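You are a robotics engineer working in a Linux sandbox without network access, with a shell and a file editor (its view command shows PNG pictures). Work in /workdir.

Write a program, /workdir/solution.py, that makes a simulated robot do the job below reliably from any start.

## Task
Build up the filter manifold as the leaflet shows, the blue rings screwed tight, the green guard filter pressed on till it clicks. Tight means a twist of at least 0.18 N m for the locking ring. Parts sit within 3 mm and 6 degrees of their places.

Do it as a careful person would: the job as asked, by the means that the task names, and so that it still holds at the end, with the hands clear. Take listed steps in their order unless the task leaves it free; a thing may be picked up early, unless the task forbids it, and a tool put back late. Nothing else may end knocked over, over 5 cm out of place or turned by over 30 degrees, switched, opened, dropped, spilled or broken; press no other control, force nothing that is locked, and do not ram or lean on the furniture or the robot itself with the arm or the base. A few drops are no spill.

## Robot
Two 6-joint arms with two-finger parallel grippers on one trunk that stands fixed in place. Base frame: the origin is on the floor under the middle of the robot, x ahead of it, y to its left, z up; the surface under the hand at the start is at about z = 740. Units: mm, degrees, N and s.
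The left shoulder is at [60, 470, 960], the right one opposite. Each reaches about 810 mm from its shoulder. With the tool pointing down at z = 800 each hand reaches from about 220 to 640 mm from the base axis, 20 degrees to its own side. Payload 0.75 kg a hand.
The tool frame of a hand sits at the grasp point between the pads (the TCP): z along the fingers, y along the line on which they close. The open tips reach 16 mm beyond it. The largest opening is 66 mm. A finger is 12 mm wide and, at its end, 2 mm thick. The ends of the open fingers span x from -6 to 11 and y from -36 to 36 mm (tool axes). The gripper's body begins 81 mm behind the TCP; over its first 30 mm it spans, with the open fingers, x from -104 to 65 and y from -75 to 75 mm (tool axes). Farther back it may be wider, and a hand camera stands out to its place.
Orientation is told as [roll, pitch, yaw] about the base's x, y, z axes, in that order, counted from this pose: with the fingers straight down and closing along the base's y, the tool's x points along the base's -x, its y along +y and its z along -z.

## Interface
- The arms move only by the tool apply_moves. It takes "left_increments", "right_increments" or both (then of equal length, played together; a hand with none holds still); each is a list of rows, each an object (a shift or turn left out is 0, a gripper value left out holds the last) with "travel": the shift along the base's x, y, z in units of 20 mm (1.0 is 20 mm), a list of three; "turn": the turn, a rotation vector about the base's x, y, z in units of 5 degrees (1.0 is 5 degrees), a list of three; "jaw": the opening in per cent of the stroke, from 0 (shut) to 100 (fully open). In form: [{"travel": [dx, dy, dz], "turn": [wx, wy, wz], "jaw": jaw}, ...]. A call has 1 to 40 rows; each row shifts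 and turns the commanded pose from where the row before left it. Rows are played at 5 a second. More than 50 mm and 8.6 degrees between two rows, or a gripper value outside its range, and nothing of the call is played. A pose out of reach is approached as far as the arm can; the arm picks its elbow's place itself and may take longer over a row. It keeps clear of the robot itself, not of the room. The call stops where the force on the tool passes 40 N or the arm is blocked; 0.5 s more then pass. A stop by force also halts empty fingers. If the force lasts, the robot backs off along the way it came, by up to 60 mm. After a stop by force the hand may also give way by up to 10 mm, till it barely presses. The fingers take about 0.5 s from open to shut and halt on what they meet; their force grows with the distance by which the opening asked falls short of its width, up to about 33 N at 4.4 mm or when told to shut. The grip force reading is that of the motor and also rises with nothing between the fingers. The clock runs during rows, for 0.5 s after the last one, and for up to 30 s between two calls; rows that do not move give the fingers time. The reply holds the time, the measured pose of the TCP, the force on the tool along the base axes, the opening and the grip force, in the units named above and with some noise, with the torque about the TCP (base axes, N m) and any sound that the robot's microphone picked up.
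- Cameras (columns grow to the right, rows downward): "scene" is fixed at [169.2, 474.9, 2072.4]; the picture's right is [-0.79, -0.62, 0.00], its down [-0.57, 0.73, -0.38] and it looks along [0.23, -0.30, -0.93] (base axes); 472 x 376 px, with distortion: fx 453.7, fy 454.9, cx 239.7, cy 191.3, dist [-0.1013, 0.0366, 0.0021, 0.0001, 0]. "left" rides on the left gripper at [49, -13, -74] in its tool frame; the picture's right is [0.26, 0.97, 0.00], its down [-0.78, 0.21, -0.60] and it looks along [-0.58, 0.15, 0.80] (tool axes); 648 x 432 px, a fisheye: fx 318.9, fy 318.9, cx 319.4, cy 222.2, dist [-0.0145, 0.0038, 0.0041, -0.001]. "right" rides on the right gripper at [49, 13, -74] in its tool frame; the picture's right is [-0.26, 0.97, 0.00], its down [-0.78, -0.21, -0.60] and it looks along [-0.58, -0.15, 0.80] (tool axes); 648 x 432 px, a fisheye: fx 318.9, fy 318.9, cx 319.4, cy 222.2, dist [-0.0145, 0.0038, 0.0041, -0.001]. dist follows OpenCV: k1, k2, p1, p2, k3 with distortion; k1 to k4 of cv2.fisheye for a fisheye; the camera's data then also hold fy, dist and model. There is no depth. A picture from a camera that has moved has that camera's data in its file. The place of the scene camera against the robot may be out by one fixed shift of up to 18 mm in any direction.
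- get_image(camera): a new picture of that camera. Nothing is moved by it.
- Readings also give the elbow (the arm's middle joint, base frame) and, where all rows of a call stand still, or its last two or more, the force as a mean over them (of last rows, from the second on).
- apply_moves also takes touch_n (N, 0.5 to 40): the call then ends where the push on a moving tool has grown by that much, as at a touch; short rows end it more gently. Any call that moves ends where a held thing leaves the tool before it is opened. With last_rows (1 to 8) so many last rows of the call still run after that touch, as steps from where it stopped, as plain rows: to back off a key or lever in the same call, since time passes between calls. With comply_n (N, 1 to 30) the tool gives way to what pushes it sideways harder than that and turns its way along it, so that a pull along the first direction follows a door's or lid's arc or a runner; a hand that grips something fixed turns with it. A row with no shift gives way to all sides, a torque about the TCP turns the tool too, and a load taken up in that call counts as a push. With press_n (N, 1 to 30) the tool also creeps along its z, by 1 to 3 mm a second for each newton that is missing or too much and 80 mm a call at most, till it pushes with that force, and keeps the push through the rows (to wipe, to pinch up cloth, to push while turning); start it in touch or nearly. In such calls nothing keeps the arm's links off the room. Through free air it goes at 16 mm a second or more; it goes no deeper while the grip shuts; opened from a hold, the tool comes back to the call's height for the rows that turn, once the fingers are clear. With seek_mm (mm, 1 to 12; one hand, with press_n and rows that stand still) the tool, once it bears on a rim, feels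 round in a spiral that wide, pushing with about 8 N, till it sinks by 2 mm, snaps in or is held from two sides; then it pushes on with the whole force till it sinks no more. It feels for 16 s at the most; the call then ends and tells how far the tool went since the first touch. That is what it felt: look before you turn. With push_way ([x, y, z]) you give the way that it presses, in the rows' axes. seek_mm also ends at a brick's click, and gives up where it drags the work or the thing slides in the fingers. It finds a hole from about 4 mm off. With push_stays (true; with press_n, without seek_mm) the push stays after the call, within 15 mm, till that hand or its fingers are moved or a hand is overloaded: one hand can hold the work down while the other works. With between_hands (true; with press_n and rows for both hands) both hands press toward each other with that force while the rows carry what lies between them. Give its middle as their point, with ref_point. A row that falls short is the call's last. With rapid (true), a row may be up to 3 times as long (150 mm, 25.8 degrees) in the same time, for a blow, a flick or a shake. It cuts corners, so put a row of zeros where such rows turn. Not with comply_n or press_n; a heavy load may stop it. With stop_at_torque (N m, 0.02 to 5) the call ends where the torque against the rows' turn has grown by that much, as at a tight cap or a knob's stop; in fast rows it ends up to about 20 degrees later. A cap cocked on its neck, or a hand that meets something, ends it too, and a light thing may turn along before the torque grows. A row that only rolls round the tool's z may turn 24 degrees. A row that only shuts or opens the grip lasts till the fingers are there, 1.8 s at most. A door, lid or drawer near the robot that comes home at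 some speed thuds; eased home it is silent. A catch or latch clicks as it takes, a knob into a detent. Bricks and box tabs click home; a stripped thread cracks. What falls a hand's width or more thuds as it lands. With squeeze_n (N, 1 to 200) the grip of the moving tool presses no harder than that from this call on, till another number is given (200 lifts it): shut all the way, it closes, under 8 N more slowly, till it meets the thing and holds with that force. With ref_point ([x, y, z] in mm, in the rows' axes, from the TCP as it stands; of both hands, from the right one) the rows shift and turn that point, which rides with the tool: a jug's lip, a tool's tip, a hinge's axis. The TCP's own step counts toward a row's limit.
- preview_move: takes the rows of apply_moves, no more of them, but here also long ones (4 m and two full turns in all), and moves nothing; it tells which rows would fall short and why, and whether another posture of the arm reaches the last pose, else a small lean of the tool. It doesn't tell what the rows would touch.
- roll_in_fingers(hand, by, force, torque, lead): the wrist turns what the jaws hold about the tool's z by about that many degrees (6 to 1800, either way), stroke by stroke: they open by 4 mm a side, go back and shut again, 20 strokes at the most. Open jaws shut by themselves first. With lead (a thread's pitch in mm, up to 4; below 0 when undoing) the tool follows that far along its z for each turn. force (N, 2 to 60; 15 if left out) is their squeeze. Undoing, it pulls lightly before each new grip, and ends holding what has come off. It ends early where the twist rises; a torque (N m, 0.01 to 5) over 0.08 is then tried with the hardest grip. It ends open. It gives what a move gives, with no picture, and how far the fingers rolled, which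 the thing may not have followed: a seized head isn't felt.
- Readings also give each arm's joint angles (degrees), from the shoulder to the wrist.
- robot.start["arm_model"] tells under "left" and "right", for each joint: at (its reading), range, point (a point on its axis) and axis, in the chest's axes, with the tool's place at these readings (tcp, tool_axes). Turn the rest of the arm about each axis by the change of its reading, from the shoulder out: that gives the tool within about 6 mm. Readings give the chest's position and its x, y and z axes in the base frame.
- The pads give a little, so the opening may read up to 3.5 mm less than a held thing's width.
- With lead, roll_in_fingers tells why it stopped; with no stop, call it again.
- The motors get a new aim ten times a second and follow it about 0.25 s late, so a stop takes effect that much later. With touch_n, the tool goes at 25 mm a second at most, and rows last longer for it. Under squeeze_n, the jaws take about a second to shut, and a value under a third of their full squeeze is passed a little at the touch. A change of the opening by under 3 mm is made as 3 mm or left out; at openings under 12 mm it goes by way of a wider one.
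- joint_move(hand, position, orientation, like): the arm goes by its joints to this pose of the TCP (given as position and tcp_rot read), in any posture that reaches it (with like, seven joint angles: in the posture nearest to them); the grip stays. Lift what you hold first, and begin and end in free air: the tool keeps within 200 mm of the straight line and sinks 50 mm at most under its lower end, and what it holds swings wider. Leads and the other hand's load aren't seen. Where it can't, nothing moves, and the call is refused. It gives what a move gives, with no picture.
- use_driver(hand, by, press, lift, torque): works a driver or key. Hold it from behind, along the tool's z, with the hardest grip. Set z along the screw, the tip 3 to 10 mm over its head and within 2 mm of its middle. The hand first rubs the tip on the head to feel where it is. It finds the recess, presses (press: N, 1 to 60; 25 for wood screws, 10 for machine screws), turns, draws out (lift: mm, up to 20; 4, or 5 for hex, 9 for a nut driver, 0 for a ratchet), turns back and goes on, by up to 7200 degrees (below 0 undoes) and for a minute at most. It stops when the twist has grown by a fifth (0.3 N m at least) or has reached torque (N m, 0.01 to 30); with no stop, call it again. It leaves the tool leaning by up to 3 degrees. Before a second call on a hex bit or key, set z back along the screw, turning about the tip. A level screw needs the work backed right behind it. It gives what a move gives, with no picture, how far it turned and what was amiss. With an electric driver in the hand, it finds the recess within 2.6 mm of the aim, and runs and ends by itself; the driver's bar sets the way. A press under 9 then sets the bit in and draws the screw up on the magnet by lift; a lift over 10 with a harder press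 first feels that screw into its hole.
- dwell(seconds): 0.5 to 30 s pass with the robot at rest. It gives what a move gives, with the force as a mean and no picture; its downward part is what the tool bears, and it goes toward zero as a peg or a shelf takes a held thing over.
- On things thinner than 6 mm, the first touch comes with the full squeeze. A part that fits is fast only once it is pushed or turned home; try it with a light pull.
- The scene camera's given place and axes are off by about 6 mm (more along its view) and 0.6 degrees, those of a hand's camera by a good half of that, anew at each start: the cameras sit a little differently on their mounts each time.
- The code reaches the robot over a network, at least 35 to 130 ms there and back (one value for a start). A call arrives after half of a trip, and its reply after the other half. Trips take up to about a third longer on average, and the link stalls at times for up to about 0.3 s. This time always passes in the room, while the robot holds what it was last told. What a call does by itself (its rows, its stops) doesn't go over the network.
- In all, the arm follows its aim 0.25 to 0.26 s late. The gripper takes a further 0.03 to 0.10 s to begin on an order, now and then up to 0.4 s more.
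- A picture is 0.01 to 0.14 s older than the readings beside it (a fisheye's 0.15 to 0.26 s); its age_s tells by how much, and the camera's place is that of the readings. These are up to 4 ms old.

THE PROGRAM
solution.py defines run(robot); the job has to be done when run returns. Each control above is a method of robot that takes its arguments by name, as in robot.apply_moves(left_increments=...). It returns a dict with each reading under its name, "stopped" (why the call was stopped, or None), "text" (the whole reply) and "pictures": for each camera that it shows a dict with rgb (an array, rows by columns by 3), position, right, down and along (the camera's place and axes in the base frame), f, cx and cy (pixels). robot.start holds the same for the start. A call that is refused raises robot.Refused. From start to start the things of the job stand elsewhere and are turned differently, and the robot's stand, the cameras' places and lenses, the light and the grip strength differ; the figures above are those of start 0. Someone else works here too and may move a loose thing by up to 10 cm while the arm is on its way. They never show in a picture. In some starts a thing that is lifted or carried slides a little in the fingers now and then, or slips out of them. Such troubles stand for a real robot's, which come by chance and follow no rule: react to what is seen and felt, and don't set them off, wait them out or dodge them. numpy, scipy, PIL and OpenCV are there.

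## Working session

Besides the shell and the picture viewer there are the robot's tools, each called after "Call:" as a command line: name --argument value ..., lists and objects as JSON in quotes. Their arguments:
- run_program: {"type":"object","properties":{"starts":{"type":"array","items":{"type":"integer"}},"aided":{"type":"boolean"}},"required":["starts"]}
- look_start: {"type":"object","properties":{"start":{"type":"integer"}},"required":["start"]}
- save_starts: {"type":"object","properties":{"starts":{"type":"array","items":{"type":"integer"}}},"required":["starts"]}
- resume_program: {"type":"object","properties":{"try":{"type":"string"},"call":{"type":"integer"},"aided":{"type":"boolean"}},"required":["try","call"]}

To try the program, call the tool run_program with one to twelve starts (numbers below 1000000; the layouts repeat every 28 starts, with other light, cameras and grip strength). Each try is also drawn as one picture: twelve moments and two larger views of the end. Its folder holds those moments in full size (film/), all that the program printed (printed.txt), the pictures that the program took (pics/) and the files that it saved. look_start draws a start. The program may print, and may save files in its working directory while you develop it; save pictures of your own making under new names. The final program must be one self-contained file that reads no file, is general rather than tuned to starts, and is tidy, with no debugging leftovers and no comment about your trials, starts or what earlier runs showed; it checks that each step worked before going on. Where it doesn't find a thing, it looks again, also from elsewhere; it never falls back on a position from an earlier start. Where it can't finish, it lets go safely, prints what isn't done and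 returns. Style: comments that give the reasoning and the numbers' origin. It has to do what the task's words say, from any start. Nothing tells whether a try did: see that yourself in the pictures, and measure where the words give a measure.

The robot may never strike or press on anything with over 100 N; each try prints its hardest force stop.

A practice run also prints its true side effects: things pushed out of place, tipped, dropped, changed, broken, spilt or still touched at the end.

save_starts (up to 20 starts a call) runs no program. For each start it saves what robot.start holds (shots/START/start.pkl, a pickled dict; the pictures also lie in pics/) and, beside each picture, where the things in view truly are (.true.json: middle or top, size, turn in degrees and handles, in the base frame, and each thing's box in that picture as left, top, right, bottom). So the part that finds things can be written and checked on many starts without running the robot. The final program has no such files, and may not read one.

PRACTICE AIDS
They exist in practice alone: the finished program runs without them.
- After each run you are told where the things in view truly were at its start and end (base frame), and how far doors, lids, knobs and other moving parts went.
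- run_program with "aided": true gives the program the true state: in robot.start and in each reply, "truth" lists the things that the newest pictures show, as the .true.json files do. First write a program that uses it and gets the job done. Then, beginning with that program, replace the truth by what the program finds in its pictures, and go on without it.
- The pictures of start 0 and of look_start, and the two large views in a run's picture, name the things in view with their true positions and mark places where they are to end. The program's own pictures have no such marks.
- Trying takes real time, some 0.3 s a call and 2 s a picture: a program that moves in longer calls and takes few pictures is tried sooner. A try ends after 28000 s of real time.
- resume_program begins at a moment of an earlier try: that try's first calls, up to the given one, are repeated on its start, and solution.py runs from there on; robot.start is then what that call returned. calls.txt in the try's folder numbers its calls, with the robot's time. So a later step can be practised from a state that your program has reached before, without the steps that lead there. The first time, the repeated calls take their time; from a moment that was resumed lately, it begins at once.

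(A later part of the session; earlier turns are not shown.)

```bash
cd /workdir/dev; wc -l src/*.py; cat src/75_parts.py src/77_moves.py
```

```text
   333 src/10_arm.py
   215 src/20_shapes.py
   240 src/30_vision.py
   170 src/40_calib.py
   140 src/45_find.py
   191 src/50_plan.py
   260 src/60_bench.py
    87 src/70_hand.py
   278 src/75_parts.py
   142 src/77_moves.py
   199 src/80_ring.py
   130 src/90_job.py
  2385 total
# ----------------------------------------------------------------------------- moving parts

LIFT = 45.0  # mm that a part is raised before it is carried, enough to draw a head out of its bung
ABOVE = 38.0  # from this high above a stack the camera sees its top past the part in the fingers
LEANS = spin([(0, 0, 0)] + [tilt * about(2, heading)[:, 0] for tilt in np.radians([7, 14, 24])
                            for heading in np.radians(range(0, 360, 45))])
NEAR = box(np.arange(-4.5, 5, 1.5), np.arange(-4.5, 5, 1.5), (-4, -2, 0, 2, 4, 7, 10))


def spot(thing, views, others, reach):
    """Fit a thing that rests within `reach` mm of where it is thought to."""
    turns = about(2, np.radians([0] if abs(thing.axis[2]) > 0.99 else [-12, -6, 0, 6, 12]))
    return locate(thing, views, others, turns, level_grid(reach, reach / 9),
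                  spread=(reach / 2, reach / 2, 0.6), tilt=(0.02, 0.02, 0.15))


def inspect(bench, arm):
    """Measure how the part sits in the fingers, where it may have slid or swung; gives the picture."""
    view, R, thing = bench.look(arm), arm.tool()[1], carried(arm)
    for most, reach in ((12, 6), (90, 12)):
        swings = spin(np.radians(range(-most, most + 1, 6))[:, None] * R[:, 1])
        locate(thing, [view], (), swings, level_grid(reach, 1.5)[:, [0, 2, 1]] @ R.T, arm.at(PINCH),
               spread=(3, 0.5, 3), tilt=(0.02, 0.15, 0.02), frame=R)
        if thing.score > 0.6:
            break
    note('inspect', (thing.at(GRIPS[thing.kind].height) - arm.at(PINCH)) @ R, 'deg %.1f' % (angle(thing.axis, carried(arm).axis) / DEG), thing.score, 'w', arm.width)  #D
    if thing.score > 0.3:
        hold(arm, thing)
    return view


def reach_for(bench, arm, thing, R):
    """Look at the thing from just behind the grasp, then bring the open fingers round it."""
    was, obstacles = thing.copy(), bench.obstacles(thing)
    jaw = jaw_for(grasp_place(thing, R), R, thing.kind, obstacles)
    bench.travel(arm, arm.joints(grasp_place(thing, R) - HOVER * R[:, 2], R, slack=4 * DEG), jaw=jaw)
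    view = bench.look(arm)
    found = spot(thing, [view], bench.things(thing), 9)
    note('hover', thing.middle - was.middle, 'deg %.1f' % (angle(thing.axis, was.axis) / DEG), found); shot(bench, view, [thing], thing.kind + '_hover')  #D
    if found < 0.38:
        bench.doubt(thing)
        raise Trouble("the %s is not where it was" % thing.kind)
    R = spin(np.cross(was.axis, thing.axis)) @ R
    if hand_room(grasp_place(thing, R), R, jaw, obstacles, care=0) < -1.5:
        raise Trouble("the %s has moved up to something" % thing.kind)
    glide(arm, grasp_place(thing, R) - 8 * R[:, 2] + 4 * UP, R, step=10, rest=False)
    steer(arm, PINCH, thing.at(GRIPS[thing.kind].height) + UP * 0.5, 1.5)
    return jaw


def pick(bench, arm, thing, R):
    """Take a loose part and lift it clear; gives a picture of it in the fingers."""
    hand = GRIPS[thing.kind]
    jaw = reach_for(bench, arm, thing, R)
    grip(arm, 0, hand.squeeze)
    note('shut', rel(arm, arm.at(PINCH) - thing.at(hand.height)), arm.width)  #D
    bench.loose.remove(thing)
    if not -hand.give - 3 < arm.width - hand.width < 3:
        let_go(arm, jaw)
        raise Trouble("the fingers did not get the %s right" % thing.kind)
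    lift = max([LIFT] + [stack[-1].skin[:, 2].max() - thing.foot[2] + 15 for stack in bench.under(thing)])
    arm.load, thing.tries = thing, 0
    hold(arm, thing.copy())
    thing.foot[1] -= thing.at(hand.height)[1]  # the fingers have drawn it to their middle
    shift(arm, UP * lift)
    view = inspect(bench, arm)
    shot(bench, view, [carried(arm)], thing.kind + '_held')  #D
    return view


def carry_poses(arm, goal):
    """Tool poses, by turn, that put the part in the fingers where the goal is."""
    across = unit(np.cross([0, 1.0, 0], arm.load.axis))
    R = frame_of(goal.axis) @ about(2, TURNS) @ np.array([across, np.cross(arm.load.axis, across), arm.load.axis])
    return goal.foot - R @ arm.load.foot, R


def bring(bench, arm, goal, height):
    """Carry the part to so high above the goal, with the hand turned as suits there.

    Gives the opening that there is room for."""
    p, R = carry_poses(arm, goal)
    costs = pose_costs(arm, grasp_place(goal, R), R, goal.kind, bench.obstacles(), height)
    if not np.isfinite(costs.min()):
        raise Trouble("the %s can't be put there as it is held" % goal.kind)
    best = costs.argmin()
    bench.travel(arm, arm.joints(p[best] + UP * height, R[best], slack=8 * DEG))
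    return jaw_for(grasp_place(goal, R[best]), R[best], goal.kind, bench.obstacles())


def line_up(arm, goal, height):
    """Set the part parallel to the goal and so high above it, leaving the joints sliding down."""
    R = spin(np.cross(carried(arm).axis, goal.axis)) @ arm.tool()[1]
    glide(arm, goal.foot + UP * height - R @ arm.load.foot, R, step=5, rest=False)


def put_down(bench, arm, goal):
    """Leave the part on the bench, to be taken in another way or by the other hand."""
    jaw = bring(bench, arm, goal, LIFT)
    inspect(bench, arm)
    line_up(arm, goal, 15)
    sink(arm, arm.load.foot, goal.foot - UP * 3, 1)
    thing = arm.load
    thing.foot = let_go(arm, jaw).foot * (1, 1, 0) + UP * goal.foot[2]
    thing.axis = goal.axis
    back_off(arm)
    views = [bench.look(arm)]
    if spot(thing, views, bench.things(), 18) < SURE:
        bench.loose.append(thing)  # the arm has to keep clear of it
        views += bench.views_from([thing.middle], 170, views)
        bench.loose.remove(thing)
        spot(thing, views, bench.things(), 18)
    note('left', thing.foot - goal.foot, thing.score, len(views)); shot(bench, views[-1], [thing], thing.kind + '_down')  #D
    if thing.score < 0.42:
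        raise Trouble("the %s did not stay where it was put" % goal.kind)
    bench.loose.append(thing)


def sight(bench, stack, kind, views, hiding):
    """Take the place of what a part is to go on from pictures in which the part shows too: so
    the arm's own error, up to 3 mm, drops out. Gives whether it is there."""
    base = footing(stack, kind)
    trial, others = Thing.around(base.kind, base.middle), bench.things(base) + hiding
    options = dict(spread=(1.5, 1.5, 0.7), tilt=0.01 if len(stack) > 2 else 0.001, reaches=(5, 3, 2))
    fit(trial, views, others, **options)
    if trial.seen >= 80:  # enough shows to tell whether the fit has caught a rim's inner edge for its outer
        locate(trial, views, others, LEANS[:1], box(*[np.arange(-3, 3.1)] * 2, (-1.5, 0, 1.5)), **options)
    note(' sight', base.kind, trial.middle - base.middle, 'deg %.1f' % (angle(trial.axis, UP) / DEG), trial.score, trial.seen)  #D
    if trial.score > 0.35 and trial.seen >= 30:  # a short arc doesn't tell a place
        for thing in stack[2:]:
            if thing is not base:
                thing.move(trial.middle - base.middle)
        base.foot, base.axis = trial.foot, trial.axis
    return trial.score > 0.25 or trial.seen < 60


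def enter(bench, arm, stack, free):
    """From above the stack, get the part over the rim and home; gives whether it went.

    A part that stands on the rim would swing in the fingers if it were slid about, so it is
    rather tried afresh, aimed a little nearer or farther: the camera is least sure of that."""
    kind, view = arm.load.kind, inspect(bench, arm)
    there = sight(bench, stack, kind, [view], [carried(arm)])
    shot(bench, view, [carried(arm)] + stack, kind + '_over')  #D
    if not there and not stack[-1].doubted:
        stack[-1].doubted = True
        bench.unchecked.append(stack)
        return False
    goal, foot = seat_on(stack, kind), arm.load.foot
    # The ring's bore is wide; what has to find the funnel is the lip, 11.5 mm up inside it.
    mouth = stack[-1].at(stack[-1].shape.top - 11.5) if kind == "ring" else goal.at(free)
    mouth += (1.5, 0, -1.5)[arm.load.tries % 3] * unit(view.axes[:, 2] * (1, 1, 0))
    line_up(arm, Thing(kind, mouth, goal.axis), 24 if kind == "ring" else 16)
    steer(arm, foot, mouth + UP * 2.5, 0.8, dip=4 if free > 5 else 2.5)
    print(' >', end='')  #D
    if free < 5:  # too shallow to be felt; the picture afterwards tells
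        sink(arm, foot, goal.foot - UP * (kind != "frit"), 1, stride=3)
        return True
    if sink(arm, foot, mouth - UP * 5, 3) > 1.5:
        return False
    print(' >', end='')  #D
    arm.sounds = []
    sink(arm, foot, goal.foot - UP * 1.5, 3, stride=9, guided=True)
    print(' >', end='')  #D
    if kind == "guard":  # it clicks at 12 to 24 N, and from 26 N on it slides in the fingers
        for force in range(8, 29, 4):
            if "snap" not in arm.sounds:
                press(arm, foot, np.r_[arm.at(foot)[:2], goal.foot[2]], force)
    note('end', rel(arm, arm.at(foot) - goal.foot), set(arm.sounds))  #D
    return "snap" in arm.sounds if kind == "guard" else arm.at(foot)[2] < goal.foot[2] + min(free / 2, 8)


def tamp(arm, bung):
    """Press a bung home with the fingertips either side of its bore. It seats at 6 to 10 N."""
    R, top = arm.tool()[1], bung.at(bung.shape.top)
    glide(arm, top + UP * 22 - R @ TIPS, R)
    grip(arm, 24)
    steer(arm, TIPS, top + UP * 8, 1.5, dip=6)
    print(' >', end='')  #D
    sink(arm, TIPS, top - UP * 2, 1)
    print(' >', end='')  #D
    arm.sounds = []  #D
    for force in (8, 15):
        press(arm, TIPS, np.r_[arm.at(TIPS)[:2], top[2] - 1], force)
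    note('tamped', rel(arm, arm.at(TIPS) - top), set(arm.sounds))  #D
    arm.aim(arm.q, 8)


def holds_frit(head, views):
    """An empty recess has a frit's outline too, but it is no brighter than the rim round it,
    whereas a frit is 1.2 to 1.5 times as bright."""
    circle = about(2, TURNS)[..., 0]
    middle, rim = (np.concatenate([view.brightness(head.at(head.shape.top) + radius * circle) for view in views])
                   for radius in (12, 22.3))
    return min(len(middle), len(rim)) > 0 and np.median(middle) > 1.12 * np.median(rim)


def misfit(bench, stack, thing, views):
    """Measure a part and what it sits on in the same pictures. Gives how far off it is, as a share
    of what is let pass: a little less than the 3 mm and 6 degrees of the task, and less still
    for a frit, which leans by 5 degrees when it lies on the rim of its recess."""
    sight(bench, stack, thing.kind, views, [thing])
    goal = seat_on(stack, thing.kind)
    thing.foot, thing.axis = goal.foot, goal.axis
    locate(thing, views, bench.things(thing), LEANS, NEAR, spread=(2.5, 2.5, 3), tilt=0.06)
    if thing.kind == "frit" and not holds_frit(stack[-1], views):
        thing.score = 0.0
    off, lean = thing.middle - goal.middle, angle(thing.axis, goal.axis) / DEG
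    note('PLACED', thing.kind, off, 'deg %.1f' % lean, thing.score, thing.seen, len(views)); shot(bench, views[-1], stack + [thing], thing.kind + '_placed')  #D
    return max(np.linalg.norm(off[:2]) / 2.6, off[2] / (4 if thing.kind == "ring" else 2.6),
               lean / (3.5 if thing.kind == "frit" else 5), 0.38 / (thing.score + 1e-3))


def judge(bench, stack, thing, views):
    """Add the part to the stack if it sits right; a doubt is settled from more sides.

    A part that sits askew counts as loose, one that isn't there as missing."""
    for attempt in range(3):
        if misfit(bench, stack, thing, views) < (2 if thing.kind == "guard" else 1):  # that one has clicked
            if thing.kind in ("guard", "bung"):  # these sit fast, so their true place is the seat's
                thing.foot, thing.axis = seat_on(stack, thing.kind).foot, UP
            stack.append(thing)
            return True
        if attempt < 2:
            bench.loose.append(thing)  # the arm has to keep clear of it
            views += bench.views_from([seat_on(stack, thing.kind).middle], 150, views)
            bench.loose.remove(thing)
    if thing.score > 0.38:
        bench.loose.append(thing)
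    return False


def mount(bench, arm, stack):
    """Fit the part in the fingers on the stack, let go, and look whether it sits right."""
    thing = arm.load
    free = stack[-1].shape.top - SEATS[thing.kind].rise  # this high above its seat it is clear
    jaw = bring(bench, arm, seat_on(stack, thing.kind), free + ABOVE)
    if not enter(bench, arm, stack, free):
        arm.aim(arm.q, 8)
        shift(arm, UP * (seat_on(stack, thing.kind).foot[2] + free + ABOVE - carried(arm).foot[2]), 6)
        inspect(bench, arm)
        raise Trouble("the %s did not go home" % thing.kind)
    thing.foot, thing.axis = (left := let_go(arm, jaw)).foot, left.axis
    if thing.kind == "bung":
        tamp(arm, seat_on(stack, "bung"))
    back_off(arm, jaw)
    if not judge(bench, stack, thing, [bench.look(arm)]):
        raise Trouble("the %s does not sit right" % thing.kind)


def check_stack(bench, stack):
    """Look whether all that was built on this seat is still there, and whether a missing part has
    come to lie on it. What sits on a faulty part is loose as well."""
    bench.unchecked = [other for other in bench.unchecked if other is not stack]
    parts, views = stack[1:], []
    for _ in range(2):
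        views += bench.views_from([stack[-1].at(stack[-1].shape.top / 2 - 8 * len(parts))], 140 + 15 * len(parts), views)
    if not views:
        return
    for level, thing in enumerate(parts, 1):
        trial = thing.copy()
        # A part that hardly shows lies well under the next one.
        if misfit(bench, stack[:level], trial, views) > 1 and trial.seen > 60 * len(views):
            del stack[level:]
            bench.solids += parts[level:]  # the arm has to keep clear of them
            sits = judge(bench, stack, thing, views)
            del bench.solids[len(bench.solids) - len(parts[level:]):]
            if not sits:
                bench.loose += [upper for upper in parts[level:] if locate(
                    upper, views, bench.things(), LEANS, level_grid(12, 2), tilt=0.06) > 0.38]
                return
            stack += parts[level:]
    for kind in bench.missing():
        if SEATS[kind].on == stack[-1].kind and kind != "guard":
            thing = seat_on(stack, kind)
            misfit(bench, stack, thing, views)
            if thing.score > SURE and judge(bench, stack, thing, views):
                return
# ----------------------------------------------------------------------------- choosing moves

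EASY = 12.0  # plain moves cost 1 to 8

# A part in a hand or on the bench, with what it costs the arm to take it, by slant and turn.
Start = collections.namedtuple("Start", "arm thing costs")


def starts_of(bench, thing, obstacles):
    return [Start(arm, thing, grasp_costs(arm, thing, obstacles, turns=FINE_TURNS)) for arm in bench.arms]


def free_spots(bench, size, obstacles):
    """Places with room to leave a part, well in from the bench's edge: some between the arms, some
    on each one's side."""
    grid = box(np.arange(250, 620, 20), np.arange(-420, 421, 20), [TABLE + 40])
    grid = grid[(grid - bench.origin) @ bench.frame[:, 0] > BENCH_X[0] + size + 10]
    gaps = room(np.stack([grid, grid - UP * 36], 1), 0, obstacles, 90, floor=0)
    tall = room(grid[:, None] + UP * 110, 0, obstacles, 110, floor=0)
    merit = np.where(gaps > size + 6, np.minimum(gaps - size, 35) + 0.3 * tall, -np.inf)
    merit, spots = merit - 0.12 * np.abs(grid[:, 1]) - 0.05 * np.abs(grid[:, 0] - 330), []
    for low, high, count in ((-180, 180, 5), (140, 420, 2), (-420, -140, 2)):
        for _ in range(count):
            offered = np.where((grid[:, 1] >= low) & (grid[:, 1] <= high), merit, -np.inf)
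            if np.isfinite(offered.max()):
                spots.append(grid[offered.argmax()] * (1, 1, 0) + UP * TABLE)
                merit[np.linalg.norm((grid - spots[-1])[:, :2], axis=1) < 70] = -np.inf
    return spots


def seat_ends(bench, kind, stacks, obstacles):
    """(arm, stack, cost by slant) of fitting such a part on each stack.

    Below 0 a slant puts the camera over the part, which then hides its seat."""
    limit = np.where(np.abs(SLANTS) < GRIPS[kind].slant,
                     ((SLANTS - 8 * DEG) / np.where(SLANTS < 8 * DEG, 11 * DEG, 25 * DEG)) ** 2, np.inf)
    return [(arm, stack, limit + grasp_costs(arm, seat_on(stack, kind), obstacles,
                                             stack[-1].shape.top - SEATS[kind].rise + ABOVE).min(1))
            for stack in stacks for arm in bench.arms]


def best_move(starts, ends):
    """(cost, start, slant's index, end): a grasp keeps its slant, so that has to suit both ends."""
    return min(((total.min(), start, total.argmin(), end) for start in starts for arm, end, onward in ends
                if arm is start.arm for total in [start.costs.min(1) + onward]),
               key=lambda move: move[0], default=(np.inf,) * 4)


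def plan_move(bench, starts, stacks, obstacles, direct=True):
    """The best next move that gets a part to one of the stacks: the start, the slant's index, and
    the stack or a pose on the bench. Where no grasp suits both ends or no arm reaches both, the
    part is left on the bench between, once or more: first standing is tried, then lying."""
    kind, halts = starts[0].thing.kind, []
    shape, ends = SHAPES[kind], seat_ends(bench, kind, stacks, obstacles)
    skipped, hardship = 0 if direct else len(ends), min(start.costs.min() for start in starts)
    flat = [tilt for tilt in shape.safe_rests if np.sin(tilt) < 0.1][:1 if kind == "frit" else 2]
    for level, tilts in enumerate([flat, [tilt for tilt in shape.safe_rests if np.sin(tilt) > 0.1], [], [], []]):
        cost, start, slant, end = best_move(starts, ends[skipped:])
        if cost < hardship + EASY * (level + 1) or level == 4:
            break
        for spot, (axis, height) in itertools.product(free_spots(bench, shape.size, obstacles),
                                                      shape.poses(tilts, 30 * DEG)):
            pose = Thing.around(kind, spot + UP * height, axis)
            halts.append((pose, {arm: grasp_costs(arm, pose, obstacles).min(1) for arm in bench.arms}))
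        onwards = [min((costs[arm] + onward).min() for arm, _, onward in ends) for _, costs in halts]
        ends += [(arm, pose, costs[arm] + onward + 8) for (pose, costs), onward in zip(halts, onwards)
                 for arm in bench.arms if np.isfinite(onward)]
    if not np.isfinite(cost):
        raise Trouble("no hand can take a %s to its place" % kind)
    note('PLAN', kind, start[0].side, start[1].middle, 'slant %.0f' % (SLANTS[slant] / DEG), 'cost %.1f' % cost, 'level', level, *((end.middle, end.axis) if isinstance(end, Thing) else (end[0].foot,)))  #D
    return start, slant, end


def deliver(bench, arm, end):
    arm.load.tries += 1
    bench.scene = (end if isinstance(end, Thing) else end[0]).foot
    (put_down if isinstance(end, Thing) else mount)(bench, arm, end)


def move(bench, start, slant, end):
    arm, thing, costs = start
    bench.scene = thing.middle
    pick(bench, arm, thing, grasp_axes(thing.axis, SLANTS[slant], FINE_TURNS[costs[slant].argmin()]))
    deliver(bench, arm, end)


def fetch(bench, kind):
    """Move a loose part of this kind to its seat, or a step nearer to it."""
    stacks = bench.wanting(kind)
    starts = sum((starts_of(bench, thing, bench.obstacles(thing)) for thing in bench.loose if thing.kind == kind), [])
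    cost, *direct = best_move(starts, seat_ends(bench, kind, stacks, bench.obstacles()))
    if cost < EASY:
        note('PLAN', kind, direct[0].arm.side, direct[0].thing.middle, 'slant %.0f' % (SLANTS[direct[1]] / DEG), 'cost %.1f' % cost, direct[2][0].foot)  #D
        return move(bench, *direct)
    thing = min(starts, key=lambda start: start.costs.min()).thing
    move(bench, *plan_move(bench, [start for start in starts if start.thing is thing], stacks, bench.obstacles(thing)))


def built_up(bench, kind):
    """The stacks for this kind as they will be when it is due."""
    stacks = [[stack[0]] for stack in (bench.stacks[3:] if kind == "guard" else bench.stacks[:3])]
    for stack, name in itertools.product(stacks, STEPS[1:STEPS.index("head" if kind == "unit" else kind)]):
        stack.append(seat_on(stack, name))
        if name == "ring":
            stack[2:] = [Thing("unit", stack[2].foot)]
    return stacks


def take_off(bench, thing):
    """Take a part that lies askew on a stack: to be fitted anew if a seat is ready, else to the bench."""
    stacks, obstacles = bench.wanting(thing.kind, thing), bench.obstacles(thing)
    starts = starts_of(bench, thing, bench.obstacles(thing, *sum(bench.under(thing), [])[-1:]))
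    move(bench, *plan_move(bench, starts, stacks or built_up(bench, thing.kind), obstacles, direct=bool(stacks)))


def carry_on(bench, arm):
    """Find a way on for the part that a trouble has left in the fingers. It goes to the bench after
    three tries, for a new grasp, and if a stack has to be looked at first."""
    thing, stacks = arm.load, bench.wanting(arm.load.kind)
    likeness = (UP @ about(1, -SLANTS) @ DOWN) @ thing.axis
    start = Start(arm, thing, np.where(likeness == likeness.max(), 0, np.inf)[:, None])
    deliver(bench, arm, plan_move(bench, [start], stacks or built_up(bench, thing.kind), bench.obstacles(),
                                  direct=bool(stacks) and thing.tries < 3 and not bench.unchecked)[2])


def make_way(bench, thing, step):
    """Move a part that stands by the manifold away from it, if what is built there will shut it in."""
    thing.weigh_at = len(STEPS)
    stacks = built_up(bench, thing.kind)
    built = sum(stacks, []) + [seat_on(stack, thing.kind) for stack in stacks]
    built.append(seat_on(bench.stacks[3][:1], "guard"))
    if min(other.gap(thing.middle) for other in built) > 110:
        return
    gone = [other for other in bench.loose if other.kind in STEPS[:STEPS.index(thing.kind)]]
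    later = min(start.costs.min() for start in starts_of(bench, thing, bench.obstacles(thing, *gone) + built))
    starts = starts_of(bench, thing, bench.obstacles(thing))
    now = min(start.costs.min() for start in starts)
    note('WAY', thing.kind, thing.middle, now, later)  #D
    if later > max(EASY, now + 5):
        move(bench, *plan_move(bench, starts, stacks, bench.obstacles(thing) + sum(stacks, []), direct=False))
    elif later > EASY:
        thing.weigh_at = step + 1  # it may come free when its neighbours have gone
```

```bash
cd /workdir/dev; cat src/50_plan.py src/90_job.py
```

```text
# ----------------------------------------------------------------------------- planning

TIPS = np.array([3.0, 0, 16])  # the middle between the fingertips (tool frame)
PINCH = TIPS - (0, 0, 5)  # where parts are held
SLANTS = np.arange(-172.5, 181, 7.5) * DEG
TURNS, FINE_TURNS = np.arange(0, 360, 15) * DEG, np.arange(0, 360, 5) * DEG
HOVER = 65.0  # from this far back the hand camera shows a part whole, clear of the fingers
CRAMPED = 1.5  # mm of room, beyond what is asked to spare, that are too few for the wide opening

# Where each part is taken: the height of the pinch on its outline, its width there, the most that
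# the fingers may slant against its axis when it is fitted, the squeeze (N; 200 is the hardest
# grip) and by how much pads and part give under that. A bung goes oval under more than a light grip.
Grip = collections.namedtuple("Grip", "height width slant squeeze give", defaults=(200, 2))
GRIPS = {"guard": Grip(24.5, 43.6, 38 * DEG), "bung": Grip(24, 42, 38 * DEG, 8, 4),
         "head": Grip(48, 49.8, 46 * DEG), "frit": Grip(6.5, 35.8, 38 * DEG),
         "funnel": Grip(45, 42.6, 46 * DEG), "ring": Grip(10, 58.2, 46 * DEG),
         "unit": Grip(67.8, 58.2, 46 * DEG), "lid": Grip(19, 13.4, 46 * DEG)}

# The gripper's body as seen by the other hand (tool frame): rails, the two cameras, the wrist.
BODY = [((-32, 32), (-75, 75), (-115, -81)), ((-107, -30), (-26, 26), (-140, -85)),
        ((30, 68), (-32, 32), (-110, -70)), ((-38, 38), (-42, 42), (-230, -115))]
ROBOT = [box((-230, 182), (-600, 600), (760, 835)), box((-40, 135), (395, 545), (835, 990)),
         box((-40, 135), (-545, -395), (835, 990))]


def opening(kind, cramped=False):
    return min(66.0, GRIPS[kind].width + (9 if cramped else 18))


@functools.lru_cache(None)
def hand_points(width):
    """Points on the hand, and the extra room (mm) that each asks for: more far from the tips."""
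    points = []
    for z in (16.1, 10, 3, -5, -14, -24, -34, -44, -52, -66):
        x0, x1, y0, y1 = (np.interp(-z, -FINGER[[0, 1, 3, 4], 0], FINGER[[0, 1, 3, 4], k]) for k in range(1, 5))
        across = np.linspace(x0, x1, int((x1 - x0) / 11) + 2)
        points += [box(across, side * (width / 2 + np.array([y0, y1])), [z]) for side in (-1, 1)]
    for solid in BODY:
        grid = box(*(np.linspace(low, high, int((high - low) / 24) + 2) for low, high in solid))
        points.append(grid[np.isclose(grid[..., None], solid).any((1, 2))])
    points = np.vstack(points)
    return points, np.interp(-points[:, 2], (0, 70), (0, 7))


def room(X, spare, obstacles, most=30.0, floor=TABLE - 4):
    """The least gap between each set of points (..., n, 3) and the bench or the obstacles.

    The bench counts as 4 mm lower, as its height is well known and touching it does no harm."""
    flat = X.reshape(-1, 3)
    x, y, z = columns = np.ascontiguousarray(flat.T, np.float32)
    gaps, least, greatest = flat[:, 2] - floor, columns.min(1), columns.max(1)
    for obstacle in obstacles:
        skin = obstacle.skin
        low, high = np.float32(skin.min(0) - most - 8), np.float32(skin.max(0) + most + 8)
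        if (low < greatest).all() and (high > least).all():
            near = np.flatnonzero((z < high[2]) & (x > low[0]) & (x < high[0]) & (y > low[1]) & (y < high[1]))
            gaps[near] = np.minimum(gaps[near], obstacle.gap(flat[near]))
    return np.minimum((gaps.reshape(X.shape[:-1]) - spare).min(-1), most)


def hand_room(p, R, width, obstacles, load=None, care=1.0, most=30.0):
    """The gap round the hand in these poses, with the points of a load (tool frame)."""
    points, spare = hand_points(round(width))
    spare = care * spare
    if load is not None:
        points, spare = np.vstack([points, load]), np.r_[spare, np.zeros(len(load))]
    return room(p[..., None, :] + points @ np.swapaxes(R, -1, -2), spare, obstacles, most)


def strain(q):
    """How awkward a posture is: near the joints' ends, far from those of the calibration, or
    stretched out, where each millimetre takes the elbow a long way and it sticks."""
    margin = np.minimum(q - LOWEST, HIGHEST - q) / DEG
    return ((np.maximum(0, 1 - margin / 14) ** 2).sum(-1) * 2 + (np.maximum(0, 62 - q[..., 2] / DEG) / 14) ** 2
            + (q[..., 3] / (70 * DEG)) ** 2 + (q[..., 5] / (120 * DEG)) ** 2)


def gap_cost(gap):
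    return np.where(gap > 0.5, 24 / (np.abs(gap) + 1) ** 1.3 - 0.4, np.inf)


def pose_costs(arm, p, R, kind, obstacles, rise=45.0):
    """What it costs to handle a part in these tool poses; infinite where the hand can't get in and out.

    The open hand comes and goes along its fingers, the laden one from `rise` mm above. Where
    it is cramped, a narrower opening and less room to spare will do, at a price."""
    back = R[..., 2]
    ways = np.stack([p, p - HOVER * back, p + UP * rise, p - 0.4 * HOVER * back, p + UP * rise / 2])
    costs = strain(arm.joints(ways[:3], np.stack([R] * 3))).max(0) + 4 * (1 + back[..., 2]) ** 2
    good = np.isfinite(costs) & (back[..., 2] < -np.cos(63 * DEG))
    costs[~good] = np.inf
    if good.any():
        ways, R = ways[:, good], R[good]
        gap = hand_room(ways, R, opening(kind), obstacles, most=14).min(0)
        extra, cramped = gap_cost(gap), (gap > -9) & (gap <= CRAMPED)
        if cramped.any():
            gap = hand_room(ways[:, cramped], R[cramped], opening(kind, True), obstacles, care=0.4, most=10).min(0)
            extra[cramped] = 7 + gap_cost(gap)
        costs[good] += extra
    return costs


def jaw_for(p, R, kind, obstacles):
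    return opening(kind, hand_room(np.array([p, p - 0.4 * HOVER * R[:, 2]]), np.array([R, R]), opening(kind),
                                   obstacles).min() <= CRAMPED)


def grasp_axes(axis, slant=SLANTS[:, None], turn=TURNS):
    """Tool axes that pinch a thing across its axis, slanted against it and turned about it."""
    return frame_of(axis) @ about(2, turn) @ about(1, -slant) @ DOWN


def grasp_place(thing, R, height=None):
    return thing.at(height or GRIPS[thing.kind].height) - R @ PINCH


def grasp_costs(arm, thing, obstacles, rise=45.0, turns=TURNS):
    """Costs by slant and turn."""
    R = grasp_axes(thing.axis, turn=turns)
    return pose_costs(arm, grasp_place(thing, R), R, thing.kind, obstacles, rise)


def best_stroke(costs):
    """(cost, first index, steps) of the best clockwise sweep through these costs by turn."""
    return min((costs[np.arange(first - steps, first + 1)].max() + 30 / steps, first, steps)
               for first in range(len(TURNS)) for steps in range(1, 9))


def hand_blocks(p, R):
    """An open hand as an obstacle for the other."""
    return [Block(p + corners @ R.T)
            for corners in [box(*solid) for solid in BODY] + [block.corners for block in finger_blocks(66)]]


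def route(arm, goal, width, obstacles, load=None):
    """Joint waypoints to the goal: straight if that is clear, else by way of a pose above or
    behind each end. Nothing may pass between empty fingers, as they may be closing."""
    ends = np.array([arm.q, goal])
    if load is None:
        load = box([TIPS[0]], np.linspace(-width, width, 7) / 2, (16, 3, -14))
    places, axes = arm.tool(ends)
    at_ends = hand_room(places, axes, width, obstacles, load)

    def leg(a, b):
        """Its length, the room that it lacks (mm), and whether it would touch something."""
        p, R = arm.tool(np.linspace(a, b, int(np.abs(b - a).max() / (2.5 * DEG)) + 3))
        gaps, far = hand_room(p, R, width, obstacles, load), np.linalg.norm(p[:, None] - places, axis=2)
        # The arm cuts corners and trails by up to 20 mm; near the ends there may be less room.
        lack = (np.minimum(22, (at_ends - 1 + 0.4 * far).min(1)) - gaps).max()
        return (np.linalg.norm(np.diff(p, axis=0), axis=1).sum(), max(lack, 0),
                (gaps < np.minimum(6, (at_ends - 5 + 0.1 * far).min(1))).any())

    exits = []
    for q, p, R in zip(ends, places, axes):
        steps = np.vstack([np.outer((40, 90, 150), UP), np.outer((50, 110), -R[:, 2])])
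        outs = np.vstack([q - np.outer((0, 7, 14, 24, 36), np.eye(6)[1]) * DEG,
                          arm.joints(p + steps, np.array([R] * len(steps)))])
        exits.append([(out, *leg(q, out)) for out in outs if np.isfinite(out).all()])
    # A millimetre of room is worth 60 mm of way.
    offers = sorted(((one[1] + two[1] + 60 * max(one[2], two[2]), one, two) for one, two in itertools.product(*exits)
                     if not (one[3] or two[3])), key=lambda offer: offer[0])
    best, least = None, np.inf
    for cost, one, two in offers:
        if cost < least:
            _, lack, touches = leg(one[0], two[0])
            cost = one[1] + two[1] + 60 * max(one[2], two[2], lack)
            if cost < least and not touches:
                best, least = [ends[0], one[0], two[0], goal], cost
    if best is None:
        raise Trouble("no clear way for the %s arm" % arm.side)
    note(' route', np.round(np.array([arm.tool(q)[0] - p for q, p in zip(best[1:3], places)]).ravel()), 'cost %.0f' % least) if least > 0 else None  #D
    return [b for a, b in zip(best, best[1:]) if np.abs(b - a).max() > 1e-6] or [goal]


def vantage(arm, point, distance, obstacles, shunned=(), load=None):
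    """(cost, joints) of the best pose to see the point from, unlike the shunned eyes."""
    R = about(2, TURNS) @ about(1, -np.arange(-15, 50, 10)[:, None] * DEG) @ DOWN
    way = R @ unit(np.array([0, 0, 80.0]) - arm.lens)  # just below the fingertips in the picture
    eye = point - way * distance
    p = eye - R @ arm.lens
    q = arm.joints(p, R)
    costs = np.nan_to_num(strain(q) + 0.4 * np.abs(q - arm.q).sum(-1), nan=np.inf)
    for other in shunned:
        costs += 6 * np.maximum(0, 1 - angle(way, unit(point - other)) / (40 * DEG))
    good = np.isfinite(costs)
    if good.any():
        sight = point - way[good][:, None] * np.arange(45, distance, 8)[:, None]
        costs[good] += (np.where(hand_room(p[good], R[good], 66, obstacles, load) > 18, 0, np.inf)
                        + 0.3 * np.maximum(0, 18 - room(sight, 0, obstacles)))
    best = np.unravel_index(costs.argmin(), costs.shape)
    return costs[best], q[best]
# ----------------------------------------------------------------------------- the job

def hunt(bench):
    """Look for what is missing, first round the place where a part was last handled."""
    note('HUNT', bench.missing())  #D
    bench.hunt(bench.scene)
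    note('hunted', bench.missing())  #D


def next_step(bench):
    """(function, further arguments) of what is to be done next, by the leaflet's order."""
    for arm in bench.arms:
        if arm.load:
            return carry_on, arm
    if bench.unchecked:
        return check_stack, bench.unchecked[0]
    if set(bench.missing()) - set(bench.lost):
        return (hunt,)
    for thing in sorted(bench.loose, key=lambda thing: -thing.middle[2]):
        if bench.under(thing):
            return take_off, thing
    if bench.wanting("unit") and any(thing.kind == "unit" for thing in bench.loose):
        return fetch, "unit"
    for stack in bench.stacks:
        if stack[-1].kind == "ring":
            return run_down, stack
        if stack[-1].kind == "unit" and not stack[-1].tight:
            return tighten, stack
    for step, kind in enumerate(STEPS):
        if bench.wanting(kind) and any(thing.kind == kind for thing in bench.loose):
            for thing in bench.loose:
                if thing.kind in STEPS[max(2, step + 1):] and thing.weigh_at <= step:
                    return make_way, thing, step
            return fetch, kind
    return None


def get_clear(bench):
    """After a trouble, take the hand out from among things: straight up if laden, else backward."""
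    arm = bench.working
    for _ in range(5 if arm else 0):
        p, R = arm.tool()
        if hand_room(p, R, arm.width, bench.obstacles(), arm.load and arm.load.skin) > 12 and p[2] > TABLE + 60:
            break
        shift(arm, 25 * (UP if arm.load else -R[:, 2]), 6)


def built(bench):
    """How far the work has got, counted in parts and tightened rings."""
    return sum(4 + thing.tight if thing.kind == "unit" else 1 for stack in bench.stacks for thing in stack[1:])


def work(bench):
    """Take step after step. It gives up after 14 troubles or 60 steps that bring the work no further."""
    best, troubles, steps, checked = 0, 0, 0, False
    while troubles < 14 and steps < 60:
        step = next_step(bench)
        if step is None:
            if checked:
                return
            bench.unchecked, bench.lost, checked = list(bench.stacks), [], True
            continue
        checked &= step[0] in (check_stack, hunt)
        try:
            step[0](bench, *step[1:])
            progress(bench, step)  #D
        except Trouble as trouble:
            print("trying again:", trouble)
            troubles += 1
            if bench.missing() and bench.scene is not None:  # what is gone may have hit a stack
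                bench.unchecked = [stack for stack in bench.stacks if len(stack) > 1 and stack[0].kind == "cup"
                                   and np.linalg.norm((stack[0].foot - bench.scene)[:2]) < 130]
            with contextlib.suppress(Trouble):
                get_clear(bench)
        steps += 1
        if built(bench) > best:
            best, troubles, steps = built(bench), 0, 0


def look_round(bench):
    """The survey, made anew if it fails."""
    for _ in range(2):
        try:
            return bench.survey()
        except Trouble as trouble:
            print("trying again:", trouble)
            bench.stacks, bench.loose, bench.solids = [], [], []
            for arm in bench.arms:
                arm.error[:] = 0
    return bench.survey()


def stand_clear(bench):
    """Leave what a hand still holds on a free spot of the bench, and take the hands away."""
    for arm in bench.arms:
        for spot in free_spots(bench, arm.load.size, bench.obstacles()) if arm.load else ():
            with contextlib.suppress(Trouble):
                if arm.load:
                    get_clear(bench)
                    thing = carried(arm)
                    put_down(bench, arm, Thing(thing.kind, spot + UP * (thing.foot[2] - thing.skin[:, 2].min()),
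                                               thing.axis))
        if arm.load:  # no spot could be reached: it is lowered till something bears it
            with contextlib.suppress(Trouble):
                shift(arm, UP * (TABLE - carried(arm).skin[:, 2].min()), 5, touch_n=12)
            let_go(arm, 66)
    for _ in range(3):
        with contextlib.suppress(Trouble):
            get_clear(bench)
            bench.rest()


def undone(bench):
    """What is left of the leaflet, in words."""
    fitted = collections.Counter(kind for stack in bench.stacks for thing in stack[1:]
                                 for kind in (UNIT if thing.kind == "unit" else [thing.kind]))
    slack = COUNTS["ring"] - sum(thing.tight for stack in bench.stacks for thing in stack)
    return (["%d %s(s) not fitted" % (count - fitted[kind], kind) for kind, count in COUNTS.items()
             if fitted[kind] < count] + ["%d ring(s) not tight" % slack] * (slack > 0))


def run(robot):
    bench = Bench(robot)
    for part in (look_round, work, stand_clear):
        try:
            if bench.stacks or part is look_round:
                part(bench)
        except Exception as error:  # whatever it is, the hands still have to let go and stand clear
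            print("%s broke off: %r" % (part.__name__, error))
    print("not done: " + ", ".join(undone(bench)) if undone(bench) else "the manifold is built up")
```

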